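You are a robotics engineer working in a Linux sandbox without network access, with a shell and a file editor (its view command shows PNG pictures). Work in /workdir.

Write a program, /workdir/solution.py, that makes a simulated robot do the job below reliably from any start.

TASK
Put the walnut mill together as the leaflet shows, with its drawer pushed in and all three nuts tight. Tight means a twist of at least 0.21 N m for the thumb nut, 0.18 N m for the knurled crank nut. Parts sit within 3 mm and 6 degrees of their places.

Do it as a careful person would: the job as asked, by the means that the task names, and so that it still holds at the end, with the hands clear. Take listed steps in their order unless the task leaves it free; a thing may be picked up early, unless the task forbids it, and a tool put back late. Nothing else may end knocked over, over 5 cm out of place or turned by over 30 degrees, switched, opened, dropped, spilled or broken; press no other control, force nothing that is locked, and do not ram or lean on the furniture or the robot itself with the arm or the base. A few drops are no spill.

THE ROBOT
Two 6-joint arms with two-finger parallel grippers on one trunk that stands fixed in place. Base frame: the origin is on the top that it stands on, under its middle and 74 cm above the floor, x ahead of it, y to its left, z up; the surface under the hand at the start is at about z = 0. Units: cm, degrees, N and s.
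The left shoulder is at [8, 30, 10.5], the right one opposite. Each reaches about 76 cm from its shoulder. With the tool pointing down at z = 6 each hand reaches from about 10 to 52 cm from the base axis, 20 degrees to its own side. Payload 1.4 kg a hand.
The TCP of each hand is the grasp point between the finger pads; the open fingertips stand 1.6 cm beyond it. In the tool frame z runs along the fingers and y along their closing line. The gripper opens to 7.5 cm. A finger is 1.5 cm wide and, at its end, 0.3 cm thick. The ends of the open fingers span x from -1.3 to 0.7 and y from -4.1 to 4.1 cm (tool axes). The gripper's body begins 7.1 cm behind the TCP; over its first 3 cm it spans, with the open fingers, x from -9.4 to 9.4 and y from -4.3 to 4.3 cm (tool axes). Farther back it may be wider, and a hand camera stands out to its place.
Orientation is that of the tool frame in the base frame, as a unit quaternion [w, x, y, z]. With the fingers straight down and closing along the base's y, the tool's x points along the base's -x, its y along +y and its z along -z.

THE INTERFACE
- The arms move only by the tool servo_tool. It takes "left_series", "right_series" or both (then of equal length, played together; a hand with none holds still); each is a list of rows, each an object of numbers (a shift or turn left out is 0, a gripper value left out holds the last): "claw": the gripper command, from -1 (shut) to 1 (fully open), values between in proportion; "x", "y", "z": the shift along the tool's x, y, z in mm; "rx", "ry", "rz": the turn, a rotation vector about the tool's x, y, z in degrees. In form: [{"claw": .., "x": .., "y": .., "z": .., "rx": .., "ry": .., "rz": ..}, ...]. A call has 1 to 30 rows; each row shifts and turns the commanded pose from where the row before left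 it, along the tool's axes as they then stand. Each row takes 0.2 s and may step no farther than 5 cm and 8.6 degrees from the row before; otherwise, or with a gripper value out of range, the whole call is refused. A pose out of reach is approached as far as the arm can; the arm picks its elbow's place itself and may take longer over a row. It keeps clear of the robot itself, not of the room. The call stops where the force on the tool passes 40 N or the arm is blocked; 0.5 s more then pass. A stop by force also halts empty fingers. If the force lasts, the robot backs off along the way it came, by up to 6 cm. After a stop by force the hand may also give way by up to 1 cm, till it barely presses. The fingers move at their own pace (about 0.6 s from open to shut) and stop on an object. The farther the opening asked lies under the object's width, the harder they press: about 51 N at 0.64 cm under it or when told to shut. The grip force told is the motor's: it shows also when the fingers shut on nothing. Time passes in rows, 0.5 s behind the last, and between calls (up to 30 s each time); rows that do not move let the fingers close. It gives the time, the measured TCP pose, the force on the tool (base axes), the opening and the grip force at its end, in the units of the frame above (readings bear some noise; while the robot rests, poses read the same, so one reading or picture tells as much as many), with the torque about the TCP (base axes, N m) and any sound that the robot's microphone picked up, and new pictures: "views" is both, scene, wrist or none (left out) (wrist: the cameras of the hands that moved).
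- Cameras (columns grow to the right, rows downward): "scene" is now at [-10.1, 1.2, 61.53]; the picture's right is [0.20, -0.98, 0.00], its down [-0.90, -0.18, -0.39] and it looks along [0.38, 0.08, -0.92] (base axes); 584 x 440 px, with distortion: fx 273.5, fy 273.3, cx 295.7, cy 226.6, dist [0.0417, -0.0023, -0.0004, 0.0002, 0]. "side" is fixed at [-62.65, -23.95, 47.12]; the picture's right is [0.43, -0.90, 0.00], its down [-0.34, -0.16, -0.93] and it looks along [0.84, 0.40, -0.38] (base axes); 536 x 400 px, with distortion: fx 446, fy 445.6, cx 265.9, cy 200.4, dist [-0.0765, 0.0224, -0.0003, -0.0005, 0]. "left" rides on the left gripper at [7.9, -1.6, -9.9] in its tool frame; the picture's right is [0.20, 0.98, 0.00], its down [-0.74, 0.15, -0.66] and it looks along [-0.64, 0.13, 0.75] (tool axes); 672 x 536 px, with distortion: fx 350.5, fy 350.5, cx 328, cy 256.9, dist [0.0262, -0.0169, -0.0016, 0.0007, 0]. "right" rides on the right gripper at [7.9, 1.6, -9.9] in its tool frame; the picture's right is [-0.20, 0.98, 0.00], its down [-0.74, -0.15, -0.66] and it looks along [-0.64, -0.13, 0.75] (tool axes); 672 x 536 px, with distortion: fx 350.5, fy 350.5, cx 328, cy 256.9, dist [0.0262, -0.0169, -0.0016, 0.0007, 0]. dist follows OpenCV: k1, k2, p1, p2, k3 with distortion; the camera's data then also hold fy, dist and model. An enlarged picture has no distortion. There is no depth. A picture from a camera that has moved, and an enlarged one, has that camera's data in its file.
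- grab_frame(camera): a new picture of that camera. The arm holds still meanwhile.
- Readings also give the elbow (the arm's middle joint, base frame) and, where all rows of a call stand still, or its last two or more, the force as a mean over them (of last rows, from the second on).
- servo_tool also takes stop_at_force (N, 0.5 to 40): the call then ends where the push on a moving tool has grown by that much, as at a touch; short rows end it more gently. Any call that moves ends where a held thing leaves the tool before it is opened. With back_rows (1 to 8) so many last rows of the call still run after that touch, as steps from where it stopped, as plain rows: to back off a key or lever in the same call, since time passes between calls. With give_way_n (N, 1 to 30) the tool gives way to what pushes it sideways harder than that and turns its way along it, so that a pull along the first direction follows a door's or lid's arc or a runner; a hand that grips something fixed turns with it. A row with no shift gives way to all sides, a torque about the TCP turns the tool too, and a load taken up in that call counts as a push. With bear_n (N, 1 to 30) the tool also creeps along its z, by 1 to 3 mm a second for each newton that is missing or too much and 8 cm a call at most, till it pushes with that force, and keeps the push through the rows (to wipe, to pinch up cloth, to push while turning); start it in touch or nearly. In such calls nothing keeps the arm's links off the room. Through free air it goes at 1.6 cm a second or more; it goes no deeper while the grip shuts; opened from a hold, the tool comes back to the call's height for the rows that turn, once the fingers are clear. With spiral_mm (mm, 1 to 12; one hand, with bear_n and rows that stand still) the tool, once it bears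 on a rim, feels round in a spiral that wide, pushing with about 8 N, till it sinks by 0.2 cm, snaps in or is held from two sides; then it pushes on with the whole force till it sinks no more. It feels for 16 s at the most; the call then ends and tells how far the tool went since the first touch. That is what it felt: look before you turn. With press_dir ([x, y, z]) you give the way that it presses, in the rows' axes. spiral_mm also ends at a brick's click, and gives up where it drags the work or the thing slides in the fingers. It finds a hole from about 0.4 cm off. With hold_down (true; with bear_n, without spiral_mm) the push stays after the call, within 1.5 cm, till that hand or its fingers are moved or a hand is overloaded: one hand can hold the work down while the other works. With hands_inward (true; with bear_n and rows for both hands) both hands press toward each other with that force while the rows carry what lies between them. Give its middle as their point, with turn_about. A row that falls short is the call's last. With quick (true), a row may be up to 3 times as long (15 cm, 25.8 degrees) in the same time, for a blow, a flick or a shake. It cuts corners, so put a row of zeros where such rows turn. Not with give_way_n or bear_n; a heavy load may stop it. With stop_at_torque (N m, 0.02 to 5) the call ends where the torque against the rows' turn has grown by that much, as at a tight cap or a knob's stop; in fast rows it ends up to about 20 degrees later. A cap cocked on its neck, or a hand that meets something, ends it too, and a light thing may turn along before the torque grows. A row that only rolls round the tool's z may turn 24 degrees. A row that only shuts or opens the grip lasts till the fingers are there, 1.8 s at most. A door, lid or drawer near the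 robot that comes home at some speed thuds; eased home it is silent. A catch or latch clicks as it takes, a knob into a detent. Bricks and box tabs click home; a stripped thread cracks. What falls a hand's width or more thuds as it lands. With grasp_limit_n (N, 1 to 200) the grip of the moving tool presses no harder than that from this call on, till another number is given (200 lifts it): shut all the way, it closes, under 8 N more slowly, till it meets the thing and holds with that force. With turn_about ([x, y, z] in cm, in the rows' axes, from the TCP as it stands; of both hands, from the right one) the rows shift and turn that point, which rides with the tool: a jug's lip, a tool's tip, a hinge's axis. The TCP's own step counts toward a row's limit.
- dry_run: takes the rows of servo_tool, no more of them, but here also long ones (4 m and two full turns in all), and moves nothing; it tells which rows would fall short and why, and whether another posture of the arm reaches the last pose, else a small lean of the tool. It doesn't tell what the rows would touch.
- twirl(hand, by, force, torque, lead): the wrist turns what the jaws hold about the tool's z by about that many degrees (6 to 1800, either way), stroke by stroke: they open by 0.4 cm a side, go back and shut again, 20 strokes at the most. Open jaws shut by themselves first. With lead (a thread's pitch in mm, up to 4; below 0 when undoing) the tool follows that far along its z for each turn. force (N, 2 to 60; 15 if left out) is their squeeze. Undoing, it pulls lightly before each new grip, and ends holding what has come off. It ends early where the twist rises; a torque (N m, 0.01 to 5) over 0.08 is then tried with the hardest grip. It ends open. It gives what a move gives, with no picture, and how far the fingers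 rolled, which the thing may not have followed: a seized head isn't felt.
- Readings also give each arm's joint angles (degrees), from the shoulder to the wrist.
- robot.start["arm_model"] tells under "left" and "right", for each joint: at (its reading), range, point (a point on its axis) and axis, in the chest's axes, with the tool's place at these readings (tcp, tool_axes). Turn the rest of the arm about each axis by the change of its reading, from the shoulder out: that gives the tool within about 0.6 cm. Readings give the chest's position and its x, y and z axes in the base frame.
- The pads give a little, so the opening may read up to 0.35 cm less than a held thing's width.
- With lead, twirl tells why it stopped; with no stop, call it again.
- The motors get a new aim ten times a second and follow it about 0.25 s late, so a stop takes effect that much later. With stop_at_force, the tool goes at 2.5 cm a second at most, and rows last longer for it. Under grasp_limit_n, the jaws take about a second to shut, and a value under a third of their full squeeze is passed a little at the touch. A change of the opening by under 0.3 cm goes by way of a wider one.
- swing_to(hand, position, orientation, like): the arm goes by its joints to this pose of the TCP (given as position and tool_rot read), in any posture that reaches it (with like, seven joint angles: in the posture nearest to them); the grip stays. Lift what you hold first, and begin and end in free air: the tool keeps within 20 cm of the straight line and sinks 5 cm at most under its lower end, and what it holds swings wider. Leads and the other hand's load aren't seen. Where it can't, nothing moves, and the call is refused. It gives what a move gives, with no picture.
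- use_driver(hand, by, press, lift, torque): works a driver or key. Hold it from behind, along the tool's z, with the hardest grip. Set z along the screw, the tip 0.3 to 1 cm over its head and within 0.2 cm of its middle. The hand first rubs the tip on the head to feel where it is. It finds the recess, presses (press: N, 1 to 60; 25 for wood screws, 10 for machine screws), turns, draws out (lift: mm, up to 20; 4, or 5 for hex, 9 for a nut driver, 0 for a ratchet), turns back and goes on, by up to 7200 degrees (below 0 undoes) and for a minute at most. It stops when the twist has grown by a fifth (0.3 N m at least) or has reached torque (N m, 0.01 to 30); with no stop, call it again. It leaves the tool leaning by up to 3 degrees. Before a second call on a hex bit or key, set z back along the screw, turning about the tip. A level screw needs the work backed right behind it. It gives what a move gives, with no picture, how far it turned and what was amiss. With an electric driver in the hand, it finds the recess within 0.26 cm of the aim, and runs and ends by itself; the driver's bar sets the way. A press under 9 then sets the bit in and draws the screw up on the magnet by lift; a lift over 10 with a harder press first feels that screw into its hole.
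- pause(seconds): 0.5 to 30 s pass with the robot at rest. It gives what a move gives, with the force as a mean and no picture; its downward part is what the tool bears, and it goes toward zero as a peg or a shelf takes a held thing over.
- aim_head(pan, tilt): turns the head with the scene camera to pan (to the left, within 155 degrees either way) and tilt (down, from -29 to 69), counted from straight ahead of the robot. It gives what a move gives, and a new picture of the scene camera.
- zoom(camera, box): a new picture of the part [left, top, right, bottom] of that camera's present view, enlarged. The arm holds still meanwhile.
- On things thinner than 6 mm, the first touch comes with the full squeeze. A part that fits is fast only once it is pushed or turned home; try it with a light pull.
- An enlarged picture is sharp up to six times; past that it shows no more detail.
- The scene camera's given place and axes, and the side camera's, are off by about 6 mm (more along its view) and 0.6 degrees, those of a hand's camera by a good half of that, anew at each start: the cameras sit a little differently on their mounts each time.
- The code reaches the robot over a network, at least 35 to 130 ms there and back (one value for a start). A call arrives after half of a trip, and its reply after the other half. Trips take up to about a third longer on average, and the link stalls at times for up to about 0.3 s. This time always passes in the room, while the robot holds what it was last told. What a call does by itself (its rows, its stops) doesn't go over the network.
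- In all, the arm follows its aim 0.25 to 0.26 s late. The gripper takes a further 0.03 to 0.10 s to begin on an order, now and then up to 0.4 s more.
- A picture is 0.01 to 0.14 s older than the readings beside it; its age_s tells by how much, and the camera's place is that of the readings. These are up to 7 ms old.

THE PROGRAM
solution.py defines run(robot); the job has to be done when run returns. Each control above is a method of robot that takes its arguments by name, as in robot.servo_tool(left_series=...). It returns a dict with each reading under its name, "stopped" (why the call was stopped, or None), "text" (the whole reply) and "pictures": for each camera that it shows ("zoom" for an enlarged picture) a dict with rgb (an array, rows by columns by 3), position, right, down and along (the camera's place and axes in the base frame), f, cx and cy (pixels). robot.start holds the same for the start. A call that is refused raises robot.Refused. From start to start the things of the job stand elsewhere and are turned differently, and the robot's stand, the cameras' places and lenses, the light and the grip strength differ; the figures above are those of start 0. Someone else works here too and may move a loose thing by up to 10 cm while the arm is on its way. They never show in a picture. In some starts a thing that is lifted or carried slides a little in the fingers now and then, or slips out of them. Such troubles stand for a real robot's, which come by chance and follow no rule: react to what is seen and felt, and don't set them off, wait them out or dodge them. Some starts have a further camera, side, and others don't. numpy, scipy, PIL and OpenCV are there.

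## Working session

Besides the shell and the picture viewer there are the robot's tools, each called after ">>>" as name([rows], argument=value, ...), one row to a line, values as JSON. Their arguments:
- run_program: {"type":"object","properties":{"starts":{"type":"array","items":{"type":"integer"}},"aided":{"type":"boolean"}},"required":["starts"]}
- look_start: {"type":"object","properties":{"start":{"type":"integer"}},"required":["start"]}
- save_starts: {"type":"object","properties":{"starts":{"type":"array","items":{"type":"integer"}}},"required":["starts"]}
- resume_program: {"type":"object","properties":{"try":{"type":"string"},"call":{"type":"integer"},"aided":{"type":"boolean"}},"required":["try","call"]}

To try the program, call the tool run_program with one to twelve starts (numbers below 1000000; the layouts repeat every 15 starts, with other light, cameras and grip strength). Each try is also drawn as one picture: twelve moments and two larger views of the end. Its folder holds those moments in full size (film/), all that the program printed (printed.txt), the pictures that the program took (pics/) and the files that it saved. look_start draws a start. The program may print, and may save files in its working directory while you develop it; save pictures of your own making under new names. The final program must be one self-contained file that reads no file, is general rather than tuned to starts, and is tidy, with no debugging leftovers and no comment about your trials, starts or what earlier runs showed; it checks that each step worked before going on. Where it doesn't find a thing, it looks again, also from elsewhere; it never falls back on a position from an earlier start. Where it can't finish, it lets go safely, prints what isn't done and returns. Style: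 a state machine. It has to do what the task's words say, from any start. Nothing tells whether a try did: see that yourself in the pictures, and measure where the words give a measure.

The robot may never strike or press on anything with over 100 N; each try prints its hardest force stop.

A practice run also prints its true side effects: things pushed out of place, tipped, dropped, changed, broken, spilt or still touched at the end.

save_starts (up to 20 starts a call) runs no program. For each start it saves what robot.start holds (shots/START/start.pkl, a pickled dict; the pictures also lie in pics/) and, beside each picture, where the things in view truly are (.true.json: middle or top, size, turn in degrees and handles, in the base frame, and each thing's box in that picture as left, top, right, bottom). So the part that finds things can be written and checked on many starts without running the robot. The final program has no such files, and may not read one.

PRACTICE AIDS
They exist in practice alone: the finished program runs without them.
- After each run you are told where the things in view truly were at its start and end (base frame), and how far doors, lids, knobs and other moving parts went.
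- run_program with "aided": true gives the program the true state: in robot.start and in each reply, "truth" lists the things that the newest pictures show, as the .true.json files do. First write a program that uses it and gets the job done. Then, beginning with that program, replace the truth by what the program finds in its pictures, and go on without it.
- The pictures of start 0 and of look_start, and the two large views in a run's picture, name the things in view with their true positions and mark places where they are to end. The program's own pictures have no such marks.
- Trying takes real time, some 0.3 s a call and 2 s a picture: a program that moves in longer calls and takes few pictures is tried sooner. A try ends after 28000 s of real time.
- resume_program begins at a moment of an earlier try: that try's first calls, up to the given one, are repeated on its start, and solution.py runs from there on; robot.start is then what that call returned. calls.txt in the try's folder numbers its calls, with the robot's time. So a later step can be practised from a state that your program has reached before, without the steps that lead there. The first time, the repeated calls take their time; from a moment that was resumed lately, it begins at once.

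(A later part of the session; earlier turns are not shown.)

```bash
cd /workdir; ls; wc src/*.py; cat src/s70_skills.py
```

```text
__pycache__
bak
build.sh
dev.py
ed.py
exp
f.sh
hooks.py
keep
mont.py
ortho.py
pics
plot.py
runs
shots
solution.py
src
start0
t.sh
tr.sh
truth.py
tw.py
v.py
   259   1142   8400 src/s10_geom.py
   215   1099   9488 src/s20_shapes.py
    48    295   2293 src/s25_parts.py
   157    664   6173 src/s28_frames.py
   243   1350  12210 src/s30_fit.py
   223   1322  10809 src/s40_arm.py
    98    639   5226 src/s45_kinds.py
    67    514   3800 src/s47_steps.py
   419   2708  22672 src/s50_plan.py
   168   1050   9655 src/s60_find.py
   331   1850  17114 src/s70_skills.py
   436   2005  20511 src/s80_job.py
  2664  14638 128351 total


# ----------------------------------------------------------------------------
# Skills: looking, travelling, taking, lowering and letting go.
# ----------------------------------------------------------------------------

SEEN, CLEARLY_SEEN = 0.42, 0.7
SLIPS = ((0.02, 0.2), (0.25, 3.0), (0.6, 9.0))
HEAD_TILT, HEAD_SWEEP, NECK = 60, 40, vec(-16, 0, 0)
PITCH, QUICK_TURN = 0.12, 12.0
RUB_PRESSURE, RUB_FORCE = 1.2, 2.0


class Setback(Exception):
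    """A step did not go as it should."""


def demand(condition, complaint):
    if not condition:
        raise Setback(complaint)


class Worker:
    def __init__(self, robot):
        self.robot = robot
        self.table = Frame()
        self.arms = {side: Arm(robot, side, self.table) for side in SIDES}
        self.head = Frame(self.table, camera_pose(robot.start["pictures"]["scene"]))
        self.scene = Camera(robot, "scene", self.head, np.eye(4)).loosen((0.6, 0.6, 1.2), 0.6)
        self.parts = [Part(kind, self.table) for kind in KINDS.values() for _ in range(1 + (kind.name == "thumb nut"))]
        self.mill = self.part("base")
        self.room = Room(self.arms, self.parts)
        self.top, self.own_ground = ground_near([(25, 0)], 25), ground_near(list(ROOT.values()), 16)
        for arm in self.arms.values():
            self.own_ground |= ground_near(arm.bulk.shape.centres, arm.bulk.shape.radii + 4)
        self.watcher = self.gaze = None

    def part(self, name):
        return next(part for part in self.parts if part.kind.name == name)

    def partner(self, arm):
        return next(other for other in self.arms.values() if other is not arm)

    @property
    def furniture(self):
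        """The parts, and what stands fixed of the robot."""
        pole = Body(Balls(POLE_BALLS[:, :3], POLE_BALLS[:, 3] - 0.4), self.table)
        return [part for part in self.parts if part.found] + [pole, Body(MOUNTS, self.table)]

    @property
    def occluders(self):
        return self.furniture + [body for arm in self.arms.values() for body in (*arm.fingers.values(), arm.bulk)]

    @property
    def missing(self):
        return [part for part in self.parts if not part.found]

    def turn_head(self, pan):
        if pan != self.gaze:
            self.head.local = camera_pose(self.robot.aim_head(pan=pan, tilt=HEAD_TILT)["pictures"]["scene"])
            self.scene.loosen(0.03, 0.1)
            self.gaze = pan

    def face(self, point, radius):
        """Turns the head no farther from straight ahead than a ball around a point needs."""
        view = self.scene.view
        for pan in range(0, 160, HEAD_SWEEP) if point[1] > 0 else range(0, -160, -HEAD_SWEEP):
            ball = apply(turned_about(rot_z(self.gaze - pan), NECK), point + radius * ALL_ROUND)
            if view.shows(view.project(ball)[0]).all():
                break
        self.turn_head(pan)

    def in_view(self, picture, part):
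        return len(Sight(picture, part, self.occluders).points) > 0.6 * len(Sight(picture, part, ()).points)

    def scan(self, picture):
        known = [body for body in self.occluders if not any(map(body.hangs_on, self.missing))]
        return Scan(picture, GROUND[self.top & (self.room.heights == 0)], known)

    def chart(self):
        """Maps the table top and the unknown things on it.

        All beyond it counts as a wall, but for where the arms started, and the side from which the leaflet is read.
        """
        votes, heights, leaflet = 0, 0, self.part("leaflet")
        for pan in (HEAD_SWEEP, -HEAD_SWEEP, 0):
            self.turn_head(pan)
            scan = self.scan(self.scene.whole())
            votes += 2 * scan.at(scan.coloured("table"), GROUND) * scan.sees(GROUND) - scan.sees(GROUND)
            heights = np.maximum(heights, scan.clutter(20 if leaflet.found else 28))
        self.top = table_top(votes)
        free = GROUND[self.top | self.own_ground]
        free = hull_of(np.vstack([free, free - 25 * leaflet.found * leaflet.world[:3, 1]]))
        rim = ndimage.binary_dilation(self.top, iterations=4) & ~ndimage.binary_erosion(self.top, iterations=3)
        self.room.set_clutter(np.select([~free, rim | ground_near(list(ROOT.values()), 10), self.top], [np.inf, 0, heights], 10))
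        self.room.choose_rests()

    def seek(self, picture):
        """Looks for the missing parts in a picture. Gives the ground cells that it shows well."""
        scan = self.scan(picture)
        for part in self.missing:
            part.found = Search(scan, part.put(self.table)).find(self.top)
        return ndimage.binary_erosion(scan.sees(GROUND + UP), iterations=2)

    def calibrate(self, arm):
        """Finds the hand camera's true place from how it sees the fingers."""
        for opening in (FULL_OPENING, 4.0):
            arm.open(opening)
            picture = arm.camera.close_up(apply(arm.hand.world, (0, 0, -1)), 5.0)
            fit = Fit([(picture, finger) for finger in arm.fingers.values()]).search()
            fit.accept() if fit.support() > SEEN else fit.undo()

    def calibrate_head(self):
        """Finds the head camera's true place from how it sees the parts as the head turns."""
        for pan in (HEAD_SWEEP, -HEAD_SWEEP):
            self.turn_head(pan)
            pictures = [self.scene.whole()] + [self.scene.close_up(self.mill.middle, 18)] * self.mill.found
            pairs = [(picture, part) for picture in pictures for part in self.parts if part.found]
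            if pairs:
                fit = Fit(pairs, self.occluders).search()
                fit.accept() if fit.support() > SEEN else fit.undo()

    def doubt(self, part, along, about):
        """Allows for a part having moved, in the ways that it can."""
        if isinstance(part.parent, Hand):
            part.loosen(along, about, part.parent.world @ shift(*PAD))
        elif part.parent is self.table and part.corners[:, 2].min() < 0.4:
            part.loosen_flat(along, about)
            if tilt_of(part.world) > 3:
                part.loosen(along / 8, about / 4, shift(*part.middle))
        else:
            part.loosen(along, about, shift(*part.middle if part.parent is self.table else part.place))

    def pin(self, pictures, part, least=SEEN):
        """Fits one part and what hangs on it, allowing for ever wider slips. Tells whether it is there."""
        pairs = [(picture, body) for picture in pictures for body in self.parts if body.hangs_on(part)]
        corners, merits = apply(part.local, part.shape.corners), {}
        for slip in SLIPS:
            self.doubt(part, *slip)
            fit = Fit(pairs, self.occluders).search()
            moved_by = np.linalg.norm(apply(part.local, part.shape.corners) - corners, axis=1).max()
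            merits[fit.undo()] = agreement(fit.sights) - 0.025 * len(merits) - min(0.08 * moved_by, 0.12)
        best = max(merits, key=merits.get)
        if best.support() < least:
            part.belief.covariance = next(iter(merits)).prior
            return False
        best.accept()
        return True

    def recognise(self, part, guesses):
        """Looks from the head for a part at some poses on the mill. Tells whether it is at one of them."""
        first, middles = part.world, apply(np.array(guesses), part.shape.middle)
        middle = middles.mean(0)
        radius = part.shape.radius + np.linalg.norm(middles - middle, axis=1).max() + 1
        self.face(middle, radius)
        picture = self.scene.close_up(middle, radius)

        def merit(guess):
            self.doubt(part.put(part.parent, guess), 0.2, 5)
            return agreement(Fit([(picture, part)], self.occluders).search(600).undo().sights)

        if self.pin([picture], part.put(part.parent, max(guesses, key=merit)), least=0.62):
            return True
        self.doubt(part.put(part.parent, first), *SLIPS[1])
        return False

    def match(self, pictures, needed, also=()):
        """Fits all that shows to pictures. Tells whether the needed parts are there, of which the last must show.

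        They and some others may have moved.
        """
        crank = self.part("crank")
        movable = list(dict.fromkeys([*needed, *also] + [crank] * (crank.parent is self.mill)))
        for part in dict.fromkeys([self.mill, *movable]):
            self.doubt(part, *SLIPS[0])
        fingers = [finger for arm in self.arms.values() if arm.camera is pictures[-1].camera for finger in arm.fingers.values()]
        near = [part for part in self.parts if norm(part.middle - pictures[-1].camera.place) < 45 and part.shape is not LEAFLET]
        bodies = [part for part in self.parts if part.found and (part in near or any(map(part.hangs_on, movable)))] + fingers
        fit = Fit([(picture, body) for picture in pictures for body in bodies], self.occluders).search()
        shown = [part for part in movable if part in needed[-1:] or len(fit.matches(part)) > 50]
        unsure = [part for part in shown if fit.support(part) < CLEARLY_SEEN - 0.1 * (part is self.mill)]
        fit.sights = [s for s in fit.sights if s.matched.mean() > SEEN and not any(map(s.body.hangs_on, unsure))]
        fit.refine((1.5,)).accept()
        if not all(self.pin(pictures, part) or part not in needed for part in unsure):
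            return False
        for part in needed:
            if part.kind.marks and find_turn(pictures, part, self.occluders):
                self.pin(pictures, part)
        return True

    def see(self, arm, *needed, also=(), point=None, radius=None, wide=True):
        """Looks at the last of some parts from the head and the hands. Tells whether all are about where they should be."""
        point = needed[-1].middle if point is None else point
        radius = radius or needed[-1].shape.radius + 1.5
        self.face(point, radius)
        pictures = [self.scene.close_up(point, radius + 2), arm.camera.close_up(point, radius)]
        if wide and pictures[-1].focal > 1.5 * arm.camera.view.focal:
            pictures.append(arm.camera.whole())
        if self.watcher not in (None, arm):
            pictures.insert(1, self.watcher.camera.close_up(point, max(radius + 1, 7.0)))
        return self.match(pictures, needed, also)

    def go_and_look(self, arm, point, radius, **how):
        """Brings a hand's camera to bear on a ball around a point, if it can get there."""
        goal = self.room.viewpoint(arm, point, radius, **how)
        if goal is None or self.room.route(arm, solve(arm.side, goal)) is None:
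            return False
        self.travel(arm, goal, FULL_OPENING)
        return True

    def watch(self, helper, point, radius, **how):
        """Has an idle hand's camera join in the looks at a point of the mill."""
        if self.go_and_look(helper, point, radius, **how) and self.see(helper, self.mill, radius=14, wide=False):
            self.watcher = helper

    def inspect(self, arm, part, point, radius):
        """Looks at a part on the mill, from elsewhere if need be. Tells whether it is about where it should be."""
        for helper in (None, arm, self.partner(arm)):
            if helper:
                self.park(self.partner(helper))
            if helper is None or self.go_and_look(helper, point, radius, rise=(15, 55), screens=[self.mill]):
                if self.see(helper or arm, self.mill, part, point=point, radius=radius + 3):
                    return True
        return False

    def travel(self, arm, goal, opening=None):
        """Goes through the air to a pose."""
        if arm is self.watcher:
            self.watcher = None
        arm.aim = arm.hand.reading
        route = self.room.route(arm, solve(arm.side, goal))
        demand(route is not None, f"the {arm.side} arm finds no clear way")
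        poses = []
        for a, b in zip(route, route[1:]):
            count = math.ceil(max(abs(b - a).max() / 5, gap(forward(arm.side, a), forward(arm.side, b))[0] / 2.6)) + 1
            share = np.arange(1, count + 1) / count
            poses += list(forward(arm.side, a + np.outer(share - 0.08 * np.sin(2 * math.pi * share), b - a)))
        demand(arm.move(*poses, step=4.5, within=2.2, openings=[None] * (len(poses) // 2) + [opening]),
               f"the {arm.side} arm was stopped on its way")

    def park(self, arm):
        if abs(arm.posture - self.room.rest[arm.side]).max() > 8:
            self.travel(arm, forward(arm.side, self.room.rest[arm.side]))

    def settle(self, arm, goal, point=PAD, within=0.1):
        """Corrects the small errors that the joints' friction leaves at a point of the tool."""
        for _ in range(5):
            if norm((apply(goal, point) - apply(arm.hand.world, point)) * (1, 1, 0.5)) < within:
                return
            arm.move(blend(arm.hand.world, goal, 0.8))

    def reach(self, arm, part, grip, opening):
        """Brings the fingers to a pose on a part."""

        def before(back):
            return moved(part.world @ grip, back * way_out(part.world @ grip))

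        self.travel(arm, before(STAND_OFF), opening)
        for back, radius in ((1.8, 6.0), (0.0, 4.0)):
            first = part.world
            demand(self.see(arm, part, radius=max(radius, part.shape.radius + 1), wide=back > 0),
                   f"the {part.kind.name} is not where it was")
            if part.kind.round:
                grip = rot_z(yaw_of(inverse(part.world) @ first)) @ grip
            demand(gap(before(0), arm.hand.world)[1] < 15, f"the {part.kind.name} has been turned")
            demand(arm.move(before(back + 0.4 * STAND_OFF * (back > 0)), before(back)),
                   f"the fingers met something beside the {part.kind.name}")
        self.settle(arm, before(0))

    def grasp(self, arm, part, width):
        arm.shut()
        demand(-0.45 < arm.width - width < 0.35, f"the fingers missed the {part.kind.name}")
        arm.held = part.put(arm.hand)
        self.doubt(part, 0.12, 1.5)

    def let_go(self, arm, opening, parent=None):
        """Opens the fingers and draws them away."""
        if arm.held:
            arm.held.put(parent or self.table)
            arm.held = None
        arm.relax(opening)
        tool = arm.hand.world
        arm.aim = arm.hand.reading
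        arm.move(moved(tool, way_out(tool)), moved(tool, STAND_OFF * way_out(tool)))

    def rub(self, arm, tool, way, wiggle):
        """Rests the held part lightly on a rim and urges it round ever harder, turning it to and fro."""
        pivot, axes = apply(tool, arm.held.local[:3, 3]), aligning(UP, way)
        arm.press(*[arm.pushing(turned_about(rot_z(wiggle * math.sin(12 * share ** 2)), pivot) @ tool, pivot,
                                axes @ heading(1200 * share) * RUB_FORCE * share - RUB_PRESSURE * way)
                    for share in np.sqrt(np.arange(1, 27) / 26)], step=0.9)

    def regrip(self, strokes, nut, place, force):
        """Opens the fingers, goes back to where a stroke begins and shuts them on the nut."""
        arm = strokes.arm
        back = [arm.hand.reading_for(tool) for tool in strokes.arc(place, strokes.azimuth, strokes.first, QUICK_TURN)]
        free = arm.send([arm.hand.reading] * 2 + back + back[-1:], [None, strokes.opening], quick=True)
        demand(free and norm(arm.lag) < 1.5, f"the fingers met something at the {nut.kind.name}")
        if norm(arm.lag) > 0.3:
            arm.aim = arm.hand.reading
            self.settle(arm, strokes.tool(place, strokes.first), within=0.2)
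        arm.shut(force)
        demand(abs(arm.width - nut.kind.pinches[0][1]) < 0.5, f"the fingers missed the {nut.kind.name}")

    def turn_nut(self, strokes, nut, seat, twist):
        """Runs a nut down its thread stroke by stroke, and tightens it. Tells whether the twist was reached."""
        arm, snug, idle, felt = strokes.arm, False, [0.1], []
        height = float(np.clip(nut.place[2] - seat[2], 0, 1))
        while height > -3 * PITCH:
            place = seat + UP * max(height, 0)
            self.regrip(strokes, nut, place, 200 if snug else 30)
            if not snug:
                ahead = strokes.arc(place - 0.2 * UP, strokes.first, strokes.last, QUICK_TURN)
                snug = not arm.send([arm.hand.reading_for(tool) for tool in ahead], quick=True, stop_at_torque=0.2)
                idle += [arm.twist] * (not snug)
            elif self.tighten(strokes, place, felt, np.median(idle), twist):
                return True
            else:
                snug = np.mean(felt[-6:]) > 0.05
            height -= PITCH * max(strokes.first - strokes.azimuth, 20) / 360
        return False

    def tighten(self, strokes, place, felt, idle, twist):
        """One stroke in small steps. Tells whether the twist has risen by so much over what the nut took before."""
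        for azimuth in np.arange(strokes.first - 5, strokes.last - 1, -5):
            strokes.arm.press(strokes.tool(place, azimuth + 2.5), strokes.tool(place, azimuth))
            felt.append(strokes.arm.twist - idle)
            dragging = np.clip(np.median([0] + felt[-24:-7]), 0, 0.25)
            if len(felt) > 2 and np.mean(felt[-3:]) > dragging + twist:
                return True
        return False
```

```bash
cd /workdir; cat src/s80_job.py
```

```text
# ----------------------------------------------------------------------------
# The job, as a state machine. Each state returns the next one.
# ----------------------------------------------------------------------------

SETBACKS_PER_STEP, MOVES_PER_STEP, MISSES_PER_FIT, LOOKS_PER_SEARCH = 8, 24, 9, 10
TWIST_MARGIN = 1.8


class Job(Worker):
    """done counts the finished steps; fitted is the present step's part, once it is on the mill."""

    def __init__(self, robot):
        super().__init__(robot)
        self.done = self.setbacks = self.moves = self.looks = 0
        self.plan = self.fitted = self.looked_from = self.unseen = None
        self.goal = Frame(self.table)

    @property
    def step(self):
        return STEPS[self.done]

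    @property
    def seat(self):
        return self.part(self.step.holder).world @ self.step.seat

    @property
    def way(self):
        return self.mill.world[:3, :3] @ self.step.way

    @property
    def loose_parts(self):
        return [part for part in self.parts if part.found and part.parent is self.table and part.kind.pinches]

    def enter(self, state):
        try:
            return state()
        except (Setback, self.robot.Refused) as trouble:
            print(f"{state.__name__}: {trouble}")
            self.setbacks += 1
            for arm in self.arms.values():
                self.room.shun(arm)
            if state == self.give_up:
                return self.report
            return self.recover if self.setbacks <= SETBACKS_PER_STEP + 3 else self.give_up

    def work(self, state):
        while state:
            state = self.enter(state)

    # Finding things.

    def prepare(self):
        for arm in self.arms.values():
            self.calibrate(arm)
            raised = vec(arm.posture[0], -25, 80, 70, 0, 0)
            arm.move(*forward(arm.side, np.linspace(arm.posture, raised, 20)[1:]), step=4.5)
        self.chart()
        self.seek(self.scene.panorama())
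        self.calibrate_head()
        self.chart()
        return self.survey

    def survey(self):
        """Looks over the table from the head, and finds anew each part that is not where it was."""
        for arm in self.arms.values():
            self.park(arm)
        crank = self.part("crank")
        if crank.parent is self.mill:
            self.recognise(crank, self.resting_poses(STEPS[-2], [0.0]))
        self.turn_head(0)
        picture = self.scene.panorama()
        for part in self.parts:
            if part.found and part.parent is self.table and self.in_view(picture, part):
                part.found = (len(part.missed_at) < 2 or part.middle[2] > 8) and self.pin([picture], part)
        self.unseen = ground_near(list(ROOT.values()), 60) & ~self.seek(picture)
        self.looks = 0
        if isinstance(self.plan, Carry) and self.plan.final and not self.plan.part.found:
            heights = [self.step.short] + [gate.start for gate in self.step.gates]
            self.plan.part.found = self.recognise(self.plan.part, self.resting_poses(self.step, heights))
        return self.search

    def resting_poses(self, step, heights):
        """Where a step's part may have come to rest on its way to the seat."""
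        seat, way = self.part(step.holder).world @ step.seat, self.mill.world[:3, :3] @ step.way
        return [moved(seat @ rot_z(angle) @ step.droop, height * way)
                for angle in range(0, 360, 15 if step.name == "crank" else 360) for height in heights]

    def search(self):
        """Looks for what is still missing: with the head turned, then with a hand's camera behind things."""
        blind = self.unseen & self.top
        blind[blind] = np.min([body.distance(GROUND[blind] + UP) for body in self.occluders], 0) > 1.5
        if not self.missing or not blind.any() or self.looks == LOOKS_PER_SEARCH:
            for arm in self.arms.values():
                self.park(arm)
            self.chart()
            demand(self.mill.found, "the mill is not to be seen")
            return self.choose
        self.looks += 1
        if self.looks <= 2:
            self.turn_head(HEAD_SWEEP * (-1) ** self.looks)
            self.unseen &= ~self.seek(self.scene.panorama())
            return self.search
        likely = ndimage.gaussian_filter(1.0 * blind, 4) * blind * np.exp(-np.linalg.norm(GROUND - self.mill.place, axis=2) / 25)
        spot = GROUND.reshape(-1, 3)[likely.argmax()]
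        self.unseen &= ~ground_near([spot], 4)
        for arm in sorted(self.arms.values(), key=lambda arm: norm(ROOT[arm.side] - spot)):
            self.park(self.partner(arm))
            if self.go_and_look(arm, spot + UP, 4.0, rise=(35, 80), screens=self.furniture):
                picture = arm.camera.whole()
                self.match([picture], [])
                self.unseen &= ~(self.seek(picture) & ground_near([spot], 30))
                break
        return self.search

    # Deciding what to do.

    def choose(self):
        if self.done == len(STEPS) or self.moves == MOVES_PER_STEP:
            return self.withdraw
        for part in filter(self.sits_right, self.candidates):
            self.fitted = part if part.parent is self.mill else part.put(self.mill).loosen(0.15, 1.5)
        if self.fitted and not self.step.twist and (self.fitted.place - self.seat[:3, 3]) @ self.way < self.step.within:
            return self.advance
        self.moves += 1
        demand(self.candidates, f"no {self.step.name} is to be seen")
        self.plan = self.room.with_least_slack(lambda: self.plan_step() or self.plan_clearing())
        demand(self.plan, f"the hands find no way to fit the {self.step.name}")
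        return {Carry: self.fetch, Push: self.push, Strokes: self.screw}[type(self.plan)]

    def sits_right(self, part):
        """Whether a part is straight on the present step's seat, or as near as the hand was to bring it."""
        return self.step.holds(inverse(self.seat) @ part.world, 1.5 * self.step.short + 0.3)

    @property
    def candidates(self):
        return [self.fitted] if self.fitted else [part for part in self.loose_parts if part.kind.name == self.step.name]

    @property
    def lane(self):
        """Points on the present step's part, all along its way to the seat."""
        poses = np.array(self.step.moves(self.mill.world, SWAYS[0])) @ self.seat
        return apply(poses, KINDS[self.step.name].shape.skin).reshape(-1, 3)

    def plan_step(self):
        """The best plan for what the present step needs next."""
        room, step, fitted, seat = self.room, self.step, self.fitted, self.seat[:3, 3]
        if not fitted:
            return cheapest(map(self.plan_fitting, self.candidates))
        if not step.twist:
            stroke = self.way * ((seat - fitted.place) @ self.way)
            pushes = (Push(room, fitted, apply(fitted.world, DRAWER_KNOB), share * stroke) for share in (1.0, 0.67, 0.33))
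            return next((push for push in pushes if np.isfinite(push.cost)), None)
        if step.name == "thumb nut":
            return cheapest(Strokes(room, arm, fitted, seat) for arm in self.arms.values())
        return plan_counterhold(room, self.part("crank"), fitted, seat)

    def plan_fitting(self, part):
        seats = list(self.seats_for(part))
        if not seats or any(other is not part and other.distance(self.lane).min() < 1.0 for other in self.loose_parts):
            return None
        ways_in = [(sway, self.step.moves(self.mill.world, sway)) for sway in SWAYS]
        return plan_carry(self.room, part, seats, ways_in if self.step.way[2] else ways_in[:1], self.lift_of(part))

    def lift_of(self, part):
        """The moves that bring a part clear of where it lies."""
        on_mill = part.middle[2] > 8
        return [shift(z=z) for z in np.linspace(0, max(self.step.hover, 5), 4)] if on_mill else LIFT

    def seats_for(self, part):
        """The part's seat; of the crank's four, those in which a hand can best hold it later."""
        if self.step.name != "crank":
            yield self.seat
            return
        plans = {}
        for angle in (0, 90, 180, 270):
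            with part.imagined(self.seat @ rot_z(angle) @ self.step.droop):
                plans[angle] = plan_counterhold(self.room, part, self.part("crank nut"), apply(self.seat, UP * 0.8))
        best = cheapest(plans.values())
        yield from (self.seat @ rot_z(angle) for angle, plan in plans.items() if plan and plan.cost < best.cost + 2.5)

    def plan_clearing(self):
        """A carry that takes away the nearest loose part that is in the way."""
        points = np.array([self.candidates[0].middle, self.seat[:3, 3] + self.way * self.step.hover])
        others = sorted(set(self.loose_parts) - set(self.candidates), key=lambda other: other.distance(points).min())
        plan = None
        for other in others:
            other.found = False
            plan = self.plan_step()
            if plan:
                break
        for hidden in others:
            hidden.found = True
        if not plan:
            return None
        hands = apply(plan.tools, [PAD, (8, 0, -10)]).reshape(-1, 3)
        return plan_carry(self.room, other, keep_clear=np.vstack([points, hands, self.lane]))

    # Carrying a part.

    def fetch(self):
        carry = self.plan
        arm, part = carry.arm, carry.part
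        lift = self.lift_of(part)
        self.goal.put(self.part(self.step.holder) if carry.final else self.table, carry.goal)
        self.park(self.partner(arm))
        part.missed_at.append(part.middle)
        self.reach(arm, part, carry.grip, carry.opening)
        self.grasp(arm, part, carry.width)
        part.missed_at.clear()
        arm.move(lift[-1] @ arm.hand.world)
        demand(arm.gripping and self.see(arm, part, wide=False), f"the {part.kind.name} is not in the hand")
        self.aim_at([self.goal.world])
        return self.insert if carry.final else self.set_down

    def aim_at(self, goals):
        demand(self.plan.renew(self.room, goals), f"the {self.plan.part.kind.name} sits badly in the hand")
        self.goal.put(self.goal.parent, self.plan.goal)

    def set_down(self):
        carry = self.plan
        arm, part = carry.arm, carry.part
        self.travel(arm, carry.tool_for(LIFT[-1] @ self.goal.world))
        for height in (1.5, 0.2):
            self.see(arm, part, wide=height > 1)
            demand(arm.gripping, f"the {part.kind.name} is not in the hand")
            arm.move(carry.tool_for(moved(self.goal.world, UP * height)))
        arm.press(carry.tool_for(moved(self.goal.world, UP * -0.3)))
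        self.let_go(arm, carry.release)
        self.doubt(part.put(self.table, self.goal.world), 0.3, 3)
        demand(self.see(arm, part, wide=False), f"the {part.kind.name} did not stay where it was put")
        return self.choose if carry.planned else self.recover

    def insert(self):
        carry, step = self.plan, self.step
        arm, part = carry.arm, carry.part
        self.travel(arm, carry.tool_for(step.moves(self.mill.world, carry.sway)[-1] @ self.goal.world))
        self.watch(self.partner(arm), (part.middle + apply(self.goal.world, part.shape.middle)) / 2, step.mouth,
                   unlike=part.middle - arm.camera.place)
        self.look_at_fit(wide=True)
        self.aim_at([self.goal.world])
        self.lower()
        self.let_go(arm, carry.release, self.mill)
        part.local = part.local @ step.droop
        self.doubt(part, 0.15, 1.5 + 0.4 * tilt_of(step.droop))
        if not (self.inspect(arm, part, part.middle, part.shape.radius) and self.sits_right(part)):
            part.put(self.table)
            raise Setback(f"the {step.name} does not sit right")
        self.fitted = part
        return self.choose

    @property
    def way_left(self):
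        return (self.plan.part.place - self.goal.place) @ self.way

    def before_seat(self, distance, guide):
        """The pose on the way to the seat, on the axis of the guiding part."""
        place = self.step.offset(self.mill.world, distance, self.plan.sway) @ self.goal.world
        if guide is not self.mill:
            axis = guide.world[:3, 2]
            place[:3, 3] = guide.place + axis * (place[2, 3] - guide.place[2]) / axis[2]
        return place

    def look_at_fit(self, wide):
        step = self.step
        guides = [self.part(gate.guide) for gate in step.gates]
        demand(self.see(self.plan.arm, self.mill, self.part(step.holder), self.plan.part, also=guides,
                        radius=step.mouth, wide=wide), f"the {step.name} or the mill is not where it was")
        self.looked_from = self.way_left

    def lower(self):
        """Brings the held part along its way, through each gate and on to the end."""
        step, misses, blocked = self.step, 0, False
        while self.way_left > step.short + 0.2:
            left = self.way_left
            ahead = [gate for gate in step.gates if gate.start < left + 0.18]
            if blocked:
                misses += 1
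                demand(misses < MISSES_PER_FIT, f"the {step.name} does not go on")
                gate = min(step.gates, key=lambda gate: abs(gate.start - left))
                blocked = not self.pass_gate(gate._replace(start=left), misses)
            elif ahead:
                blocked = not self.pass_gate(ahead[0], 0)
            if not blocked and len(ahead) < 2:
                end = self.plan.tool_for(self.before_seat(step.short, self.part(step.gates[-1].guide)))
                self.plan.arm.press(end, moved(end, -0.4 * UP - 0.3 * self.way))
                blocked = True

    def pass_gate(self, gate, misses):
        """Lines the held part up with a gate, taps it in, and rubs where it stands on the rim. Tells whether it is in."""
        arm, part, way = self.plan.arm, self.plan.part, self.way
        aside = np.cross(way, RANDOM.normal(size=3)) * 0.04 * min(misses, 3)
        spin = rot_z(self.step.wiggle * (0, 0, 1, -1)[misses % 4])

        def mouth():
            return self.before_seat(gate.start, self.part(gate.guide))

        def tool_at(height):
            return self.plan.tool_for(moved(mouth() @ spin, aside + height * way))

        for _ in range(4):
            far = self.way_left - gate.start > 1.4
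            arm.move(tool_at(0.9 if far else gate.lead), step=0.8)
            if gate.play < 0.3 and (misses % 2 or self.looked_from - gate.start > (3.0 if far else 0.6 + 5 * gate.play)):
                self.look_at_fit(wide=far)
            off = inverse(mouth()) @ part.world
            if not far and norm(np.cross(off[:3, 3], self.step.way)) < 0.2 + gate.play and tilt_of(off) < 2:
                break
        self.settle(arm, tool_at(gate.lead), part.local[:3, 3], within=max(0.6 * gate.play, 0.06))
        inside = gate.start - min([0.3] + [0.55 * (gate.start - g.start) for g in self.step.gates if g.start < gate.start - 0.2])
        arm.press(tool_at(-0.55), step=0.15)
        if self.way_left > inside:
            self.rub(arm, tool_at(self.way_left - gate.start), way, self.step.wiggle)
            arm.press(tool_at(-0.8))
        return self.way_left < inside

    # Pushing and screwing.

    def push(self):
        """Pushes the drawer home."""
        arm, drawer, tools = self.plan.arm, self.fitted, self.plan.tools
        planned = inverse(drawer.world)
        self.park(self.partner(arm))
        self.reach(arm, drawer, planned @ tools[0], 0.0)
        tools = drawer.world @ planned @ tools
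        arm.press(*tools, moved(tools[-1], -(PUSH_GAP + 1.0) * self.way), step=0.35)
        arm.press(moved(arm.hand.world, 0.8 * self.way))
        self.let_go(arm, 0.0)
        arm.open(FULL_OPENING / 2)
        stroke = (tools[-1] - tools[0])[:3, 3]
        drawer.put(self.mill, moved(drawer.world, stroke)).loosen((0.1, 0.1 + 0.15 * norm(stroke), 0.05), (0.3, 0.3, 1.0))
        demand(self.inspect(arm, drawer, apply(drawer.world, DRAWER_KNOB), 4.0), "the drawer did not go where it was pushed")
        return self.choose

    def screw(self):
        strokes, nut, step = self.plan, self.fitted, self.step
        arm, partner = strokes.arm, self.partner(strokes.arm)
        if strokes.counterhold is None:
            self.park(partner)
        else:
            self.park(arm)
            self.hold_crank(partner, strokes.counterhold)
        self.reach(arm, nut, inverse(nut.world) @ strokes.tool(nut.place, strokes.entry), strokes.opening)
        arm.move(*strokes.arc(nut.place, strokes.entry, strokes.first))
        demand(self.see(arm, self.mill, nut, radius=4, wide=False), f"the {step.name} is not where it was")
        seat = vec(*nut.place[:2], self.seat[2, 3])
        tight = self.turn_nut(strokes, nut, seat, TWIST_MARGIN * step.twist)
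        arm.relax(strokes.opening)
        arm.move(*strokes.arc(seat + 0.3 * UP, strokes.azimuth, strokes.entry))
        self.let_go(arm, strokes.opening)
        if strokes.counterhold is not None:
            self.let_go(partner, KNOB_OPENING)
        nut.put(self.mill, self.seat).loosen((0.05, 0.05, 0.3), 1.0)
        demand(self.inspect(arm, nut, nut.middle, 2.0), f"the {step.name} does not show")
        demand(tight and step.holds(inverse(self.seat) @ nut.world, 0.25), f"the {step.name} is not tight")
        return self.advance

    def hold_crank(self, arm, grip):
        """Takes the crank by its knob and lifts it level."""
        crank = self.part("crank")
        self.reach(arm, crank, grip, KNOB_OPENING)
        self.grasp(arm, crank, KNOB_WIDTH)
        for _ in range(3):
            tool = levelled(crank, self.seat[:3, 3]) @ inverse(crank.local)
            arm.move(tool, step=0.4)
            self.settle(arm, tool)
            seen = self.see(arm, self.mill, crank, wide=False)
            if not seen or tilt_of(crank.world) < 1.5:
                break
        arm.held = None
        crank.put(self.mill).loosen(0.05, 1.0)
        demand(seen, "the crank does not show")

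    def advance(self):
        self.done += 1
        self.setbacks, self.moves, self.fitted = 0, 0, None
        return self.choose

    # Getting out of trouble, and ending.

    def recover(self):
        """Frees both hands, then has a new look at everything."""
        for arm in sorted(self.arms.values(), key=lambda arm: arm.held is not None):
            if arm.held and isinstance(self.plan, Carry):
                return self.unload
            if self.room.clearance(arm, arm.posture[None], arm.width).min() < 2.5:
                self.let_go(arm, min(arm.width + 1.5, FULL_OPENING))
        return self.survey if self.setbacks <= SETBACKS_PER_STEP else self.withdraw

    def unload(self):
        """Takes the held part away from the mill and finds it a spot on the table."""
        carry, step = self.plan, self.step
        arm, part = carry.arm, carry.part
        arm.relax()
        if not arm.gripping:
            part.found = False
            self.let_go(arm, min(arm.width + 2, FULL_OPENING))
            return self.recover
        self.see(arm, part)
        if carry.final and norm(part.place - self.goal.place) < step.hover:
            out = moved(arm.hand.world, self.way * (step.hover - self.way_left))
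            arm.move(out, moved(out, 2 * UP), step=0.4)
        carry.sway, carry.planned, carry.moves = None, False, LIFT
        self.park(self.partner(arm))
        for rests in (part.kind.rests[:1], part.kind.rests):
            for spot in free_spots(self.room, part):
                places = lying_poses(self.room, part, spot, rests)
                if places and carry.renew(self.room, places):
                    self.goal.put(self.table, carry.goal)
                    return self.set_down
        raise Setback(f"there is no spot for the {part.kind.name}")

    def give_up(self):
        """Lowers what a hand still holds until something bears it, and lets go."""
        for arm in self.arms.values():
            while arm.held and arm.held.corners[:, 2].min() > 0 and arm.move(moved(arm.hand.world, -UP), within=0):
                pass
            self.let_go(arm, min(arm.width + 1.5, FULL_OPENING))
        return self.report

    def withdraw(self):
        for arm in self.arms.values():
            self.park(arm)
        return self.report

    def report(self):
        if self.done < len(STEPS):
            print("Not done:", ", ".join(step.name for step in STEPS[self.done:]))
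        else:
            print("The mill is put together.")


def run(robot):
    job = Job(robot)
    job.work(job.prepare)
```

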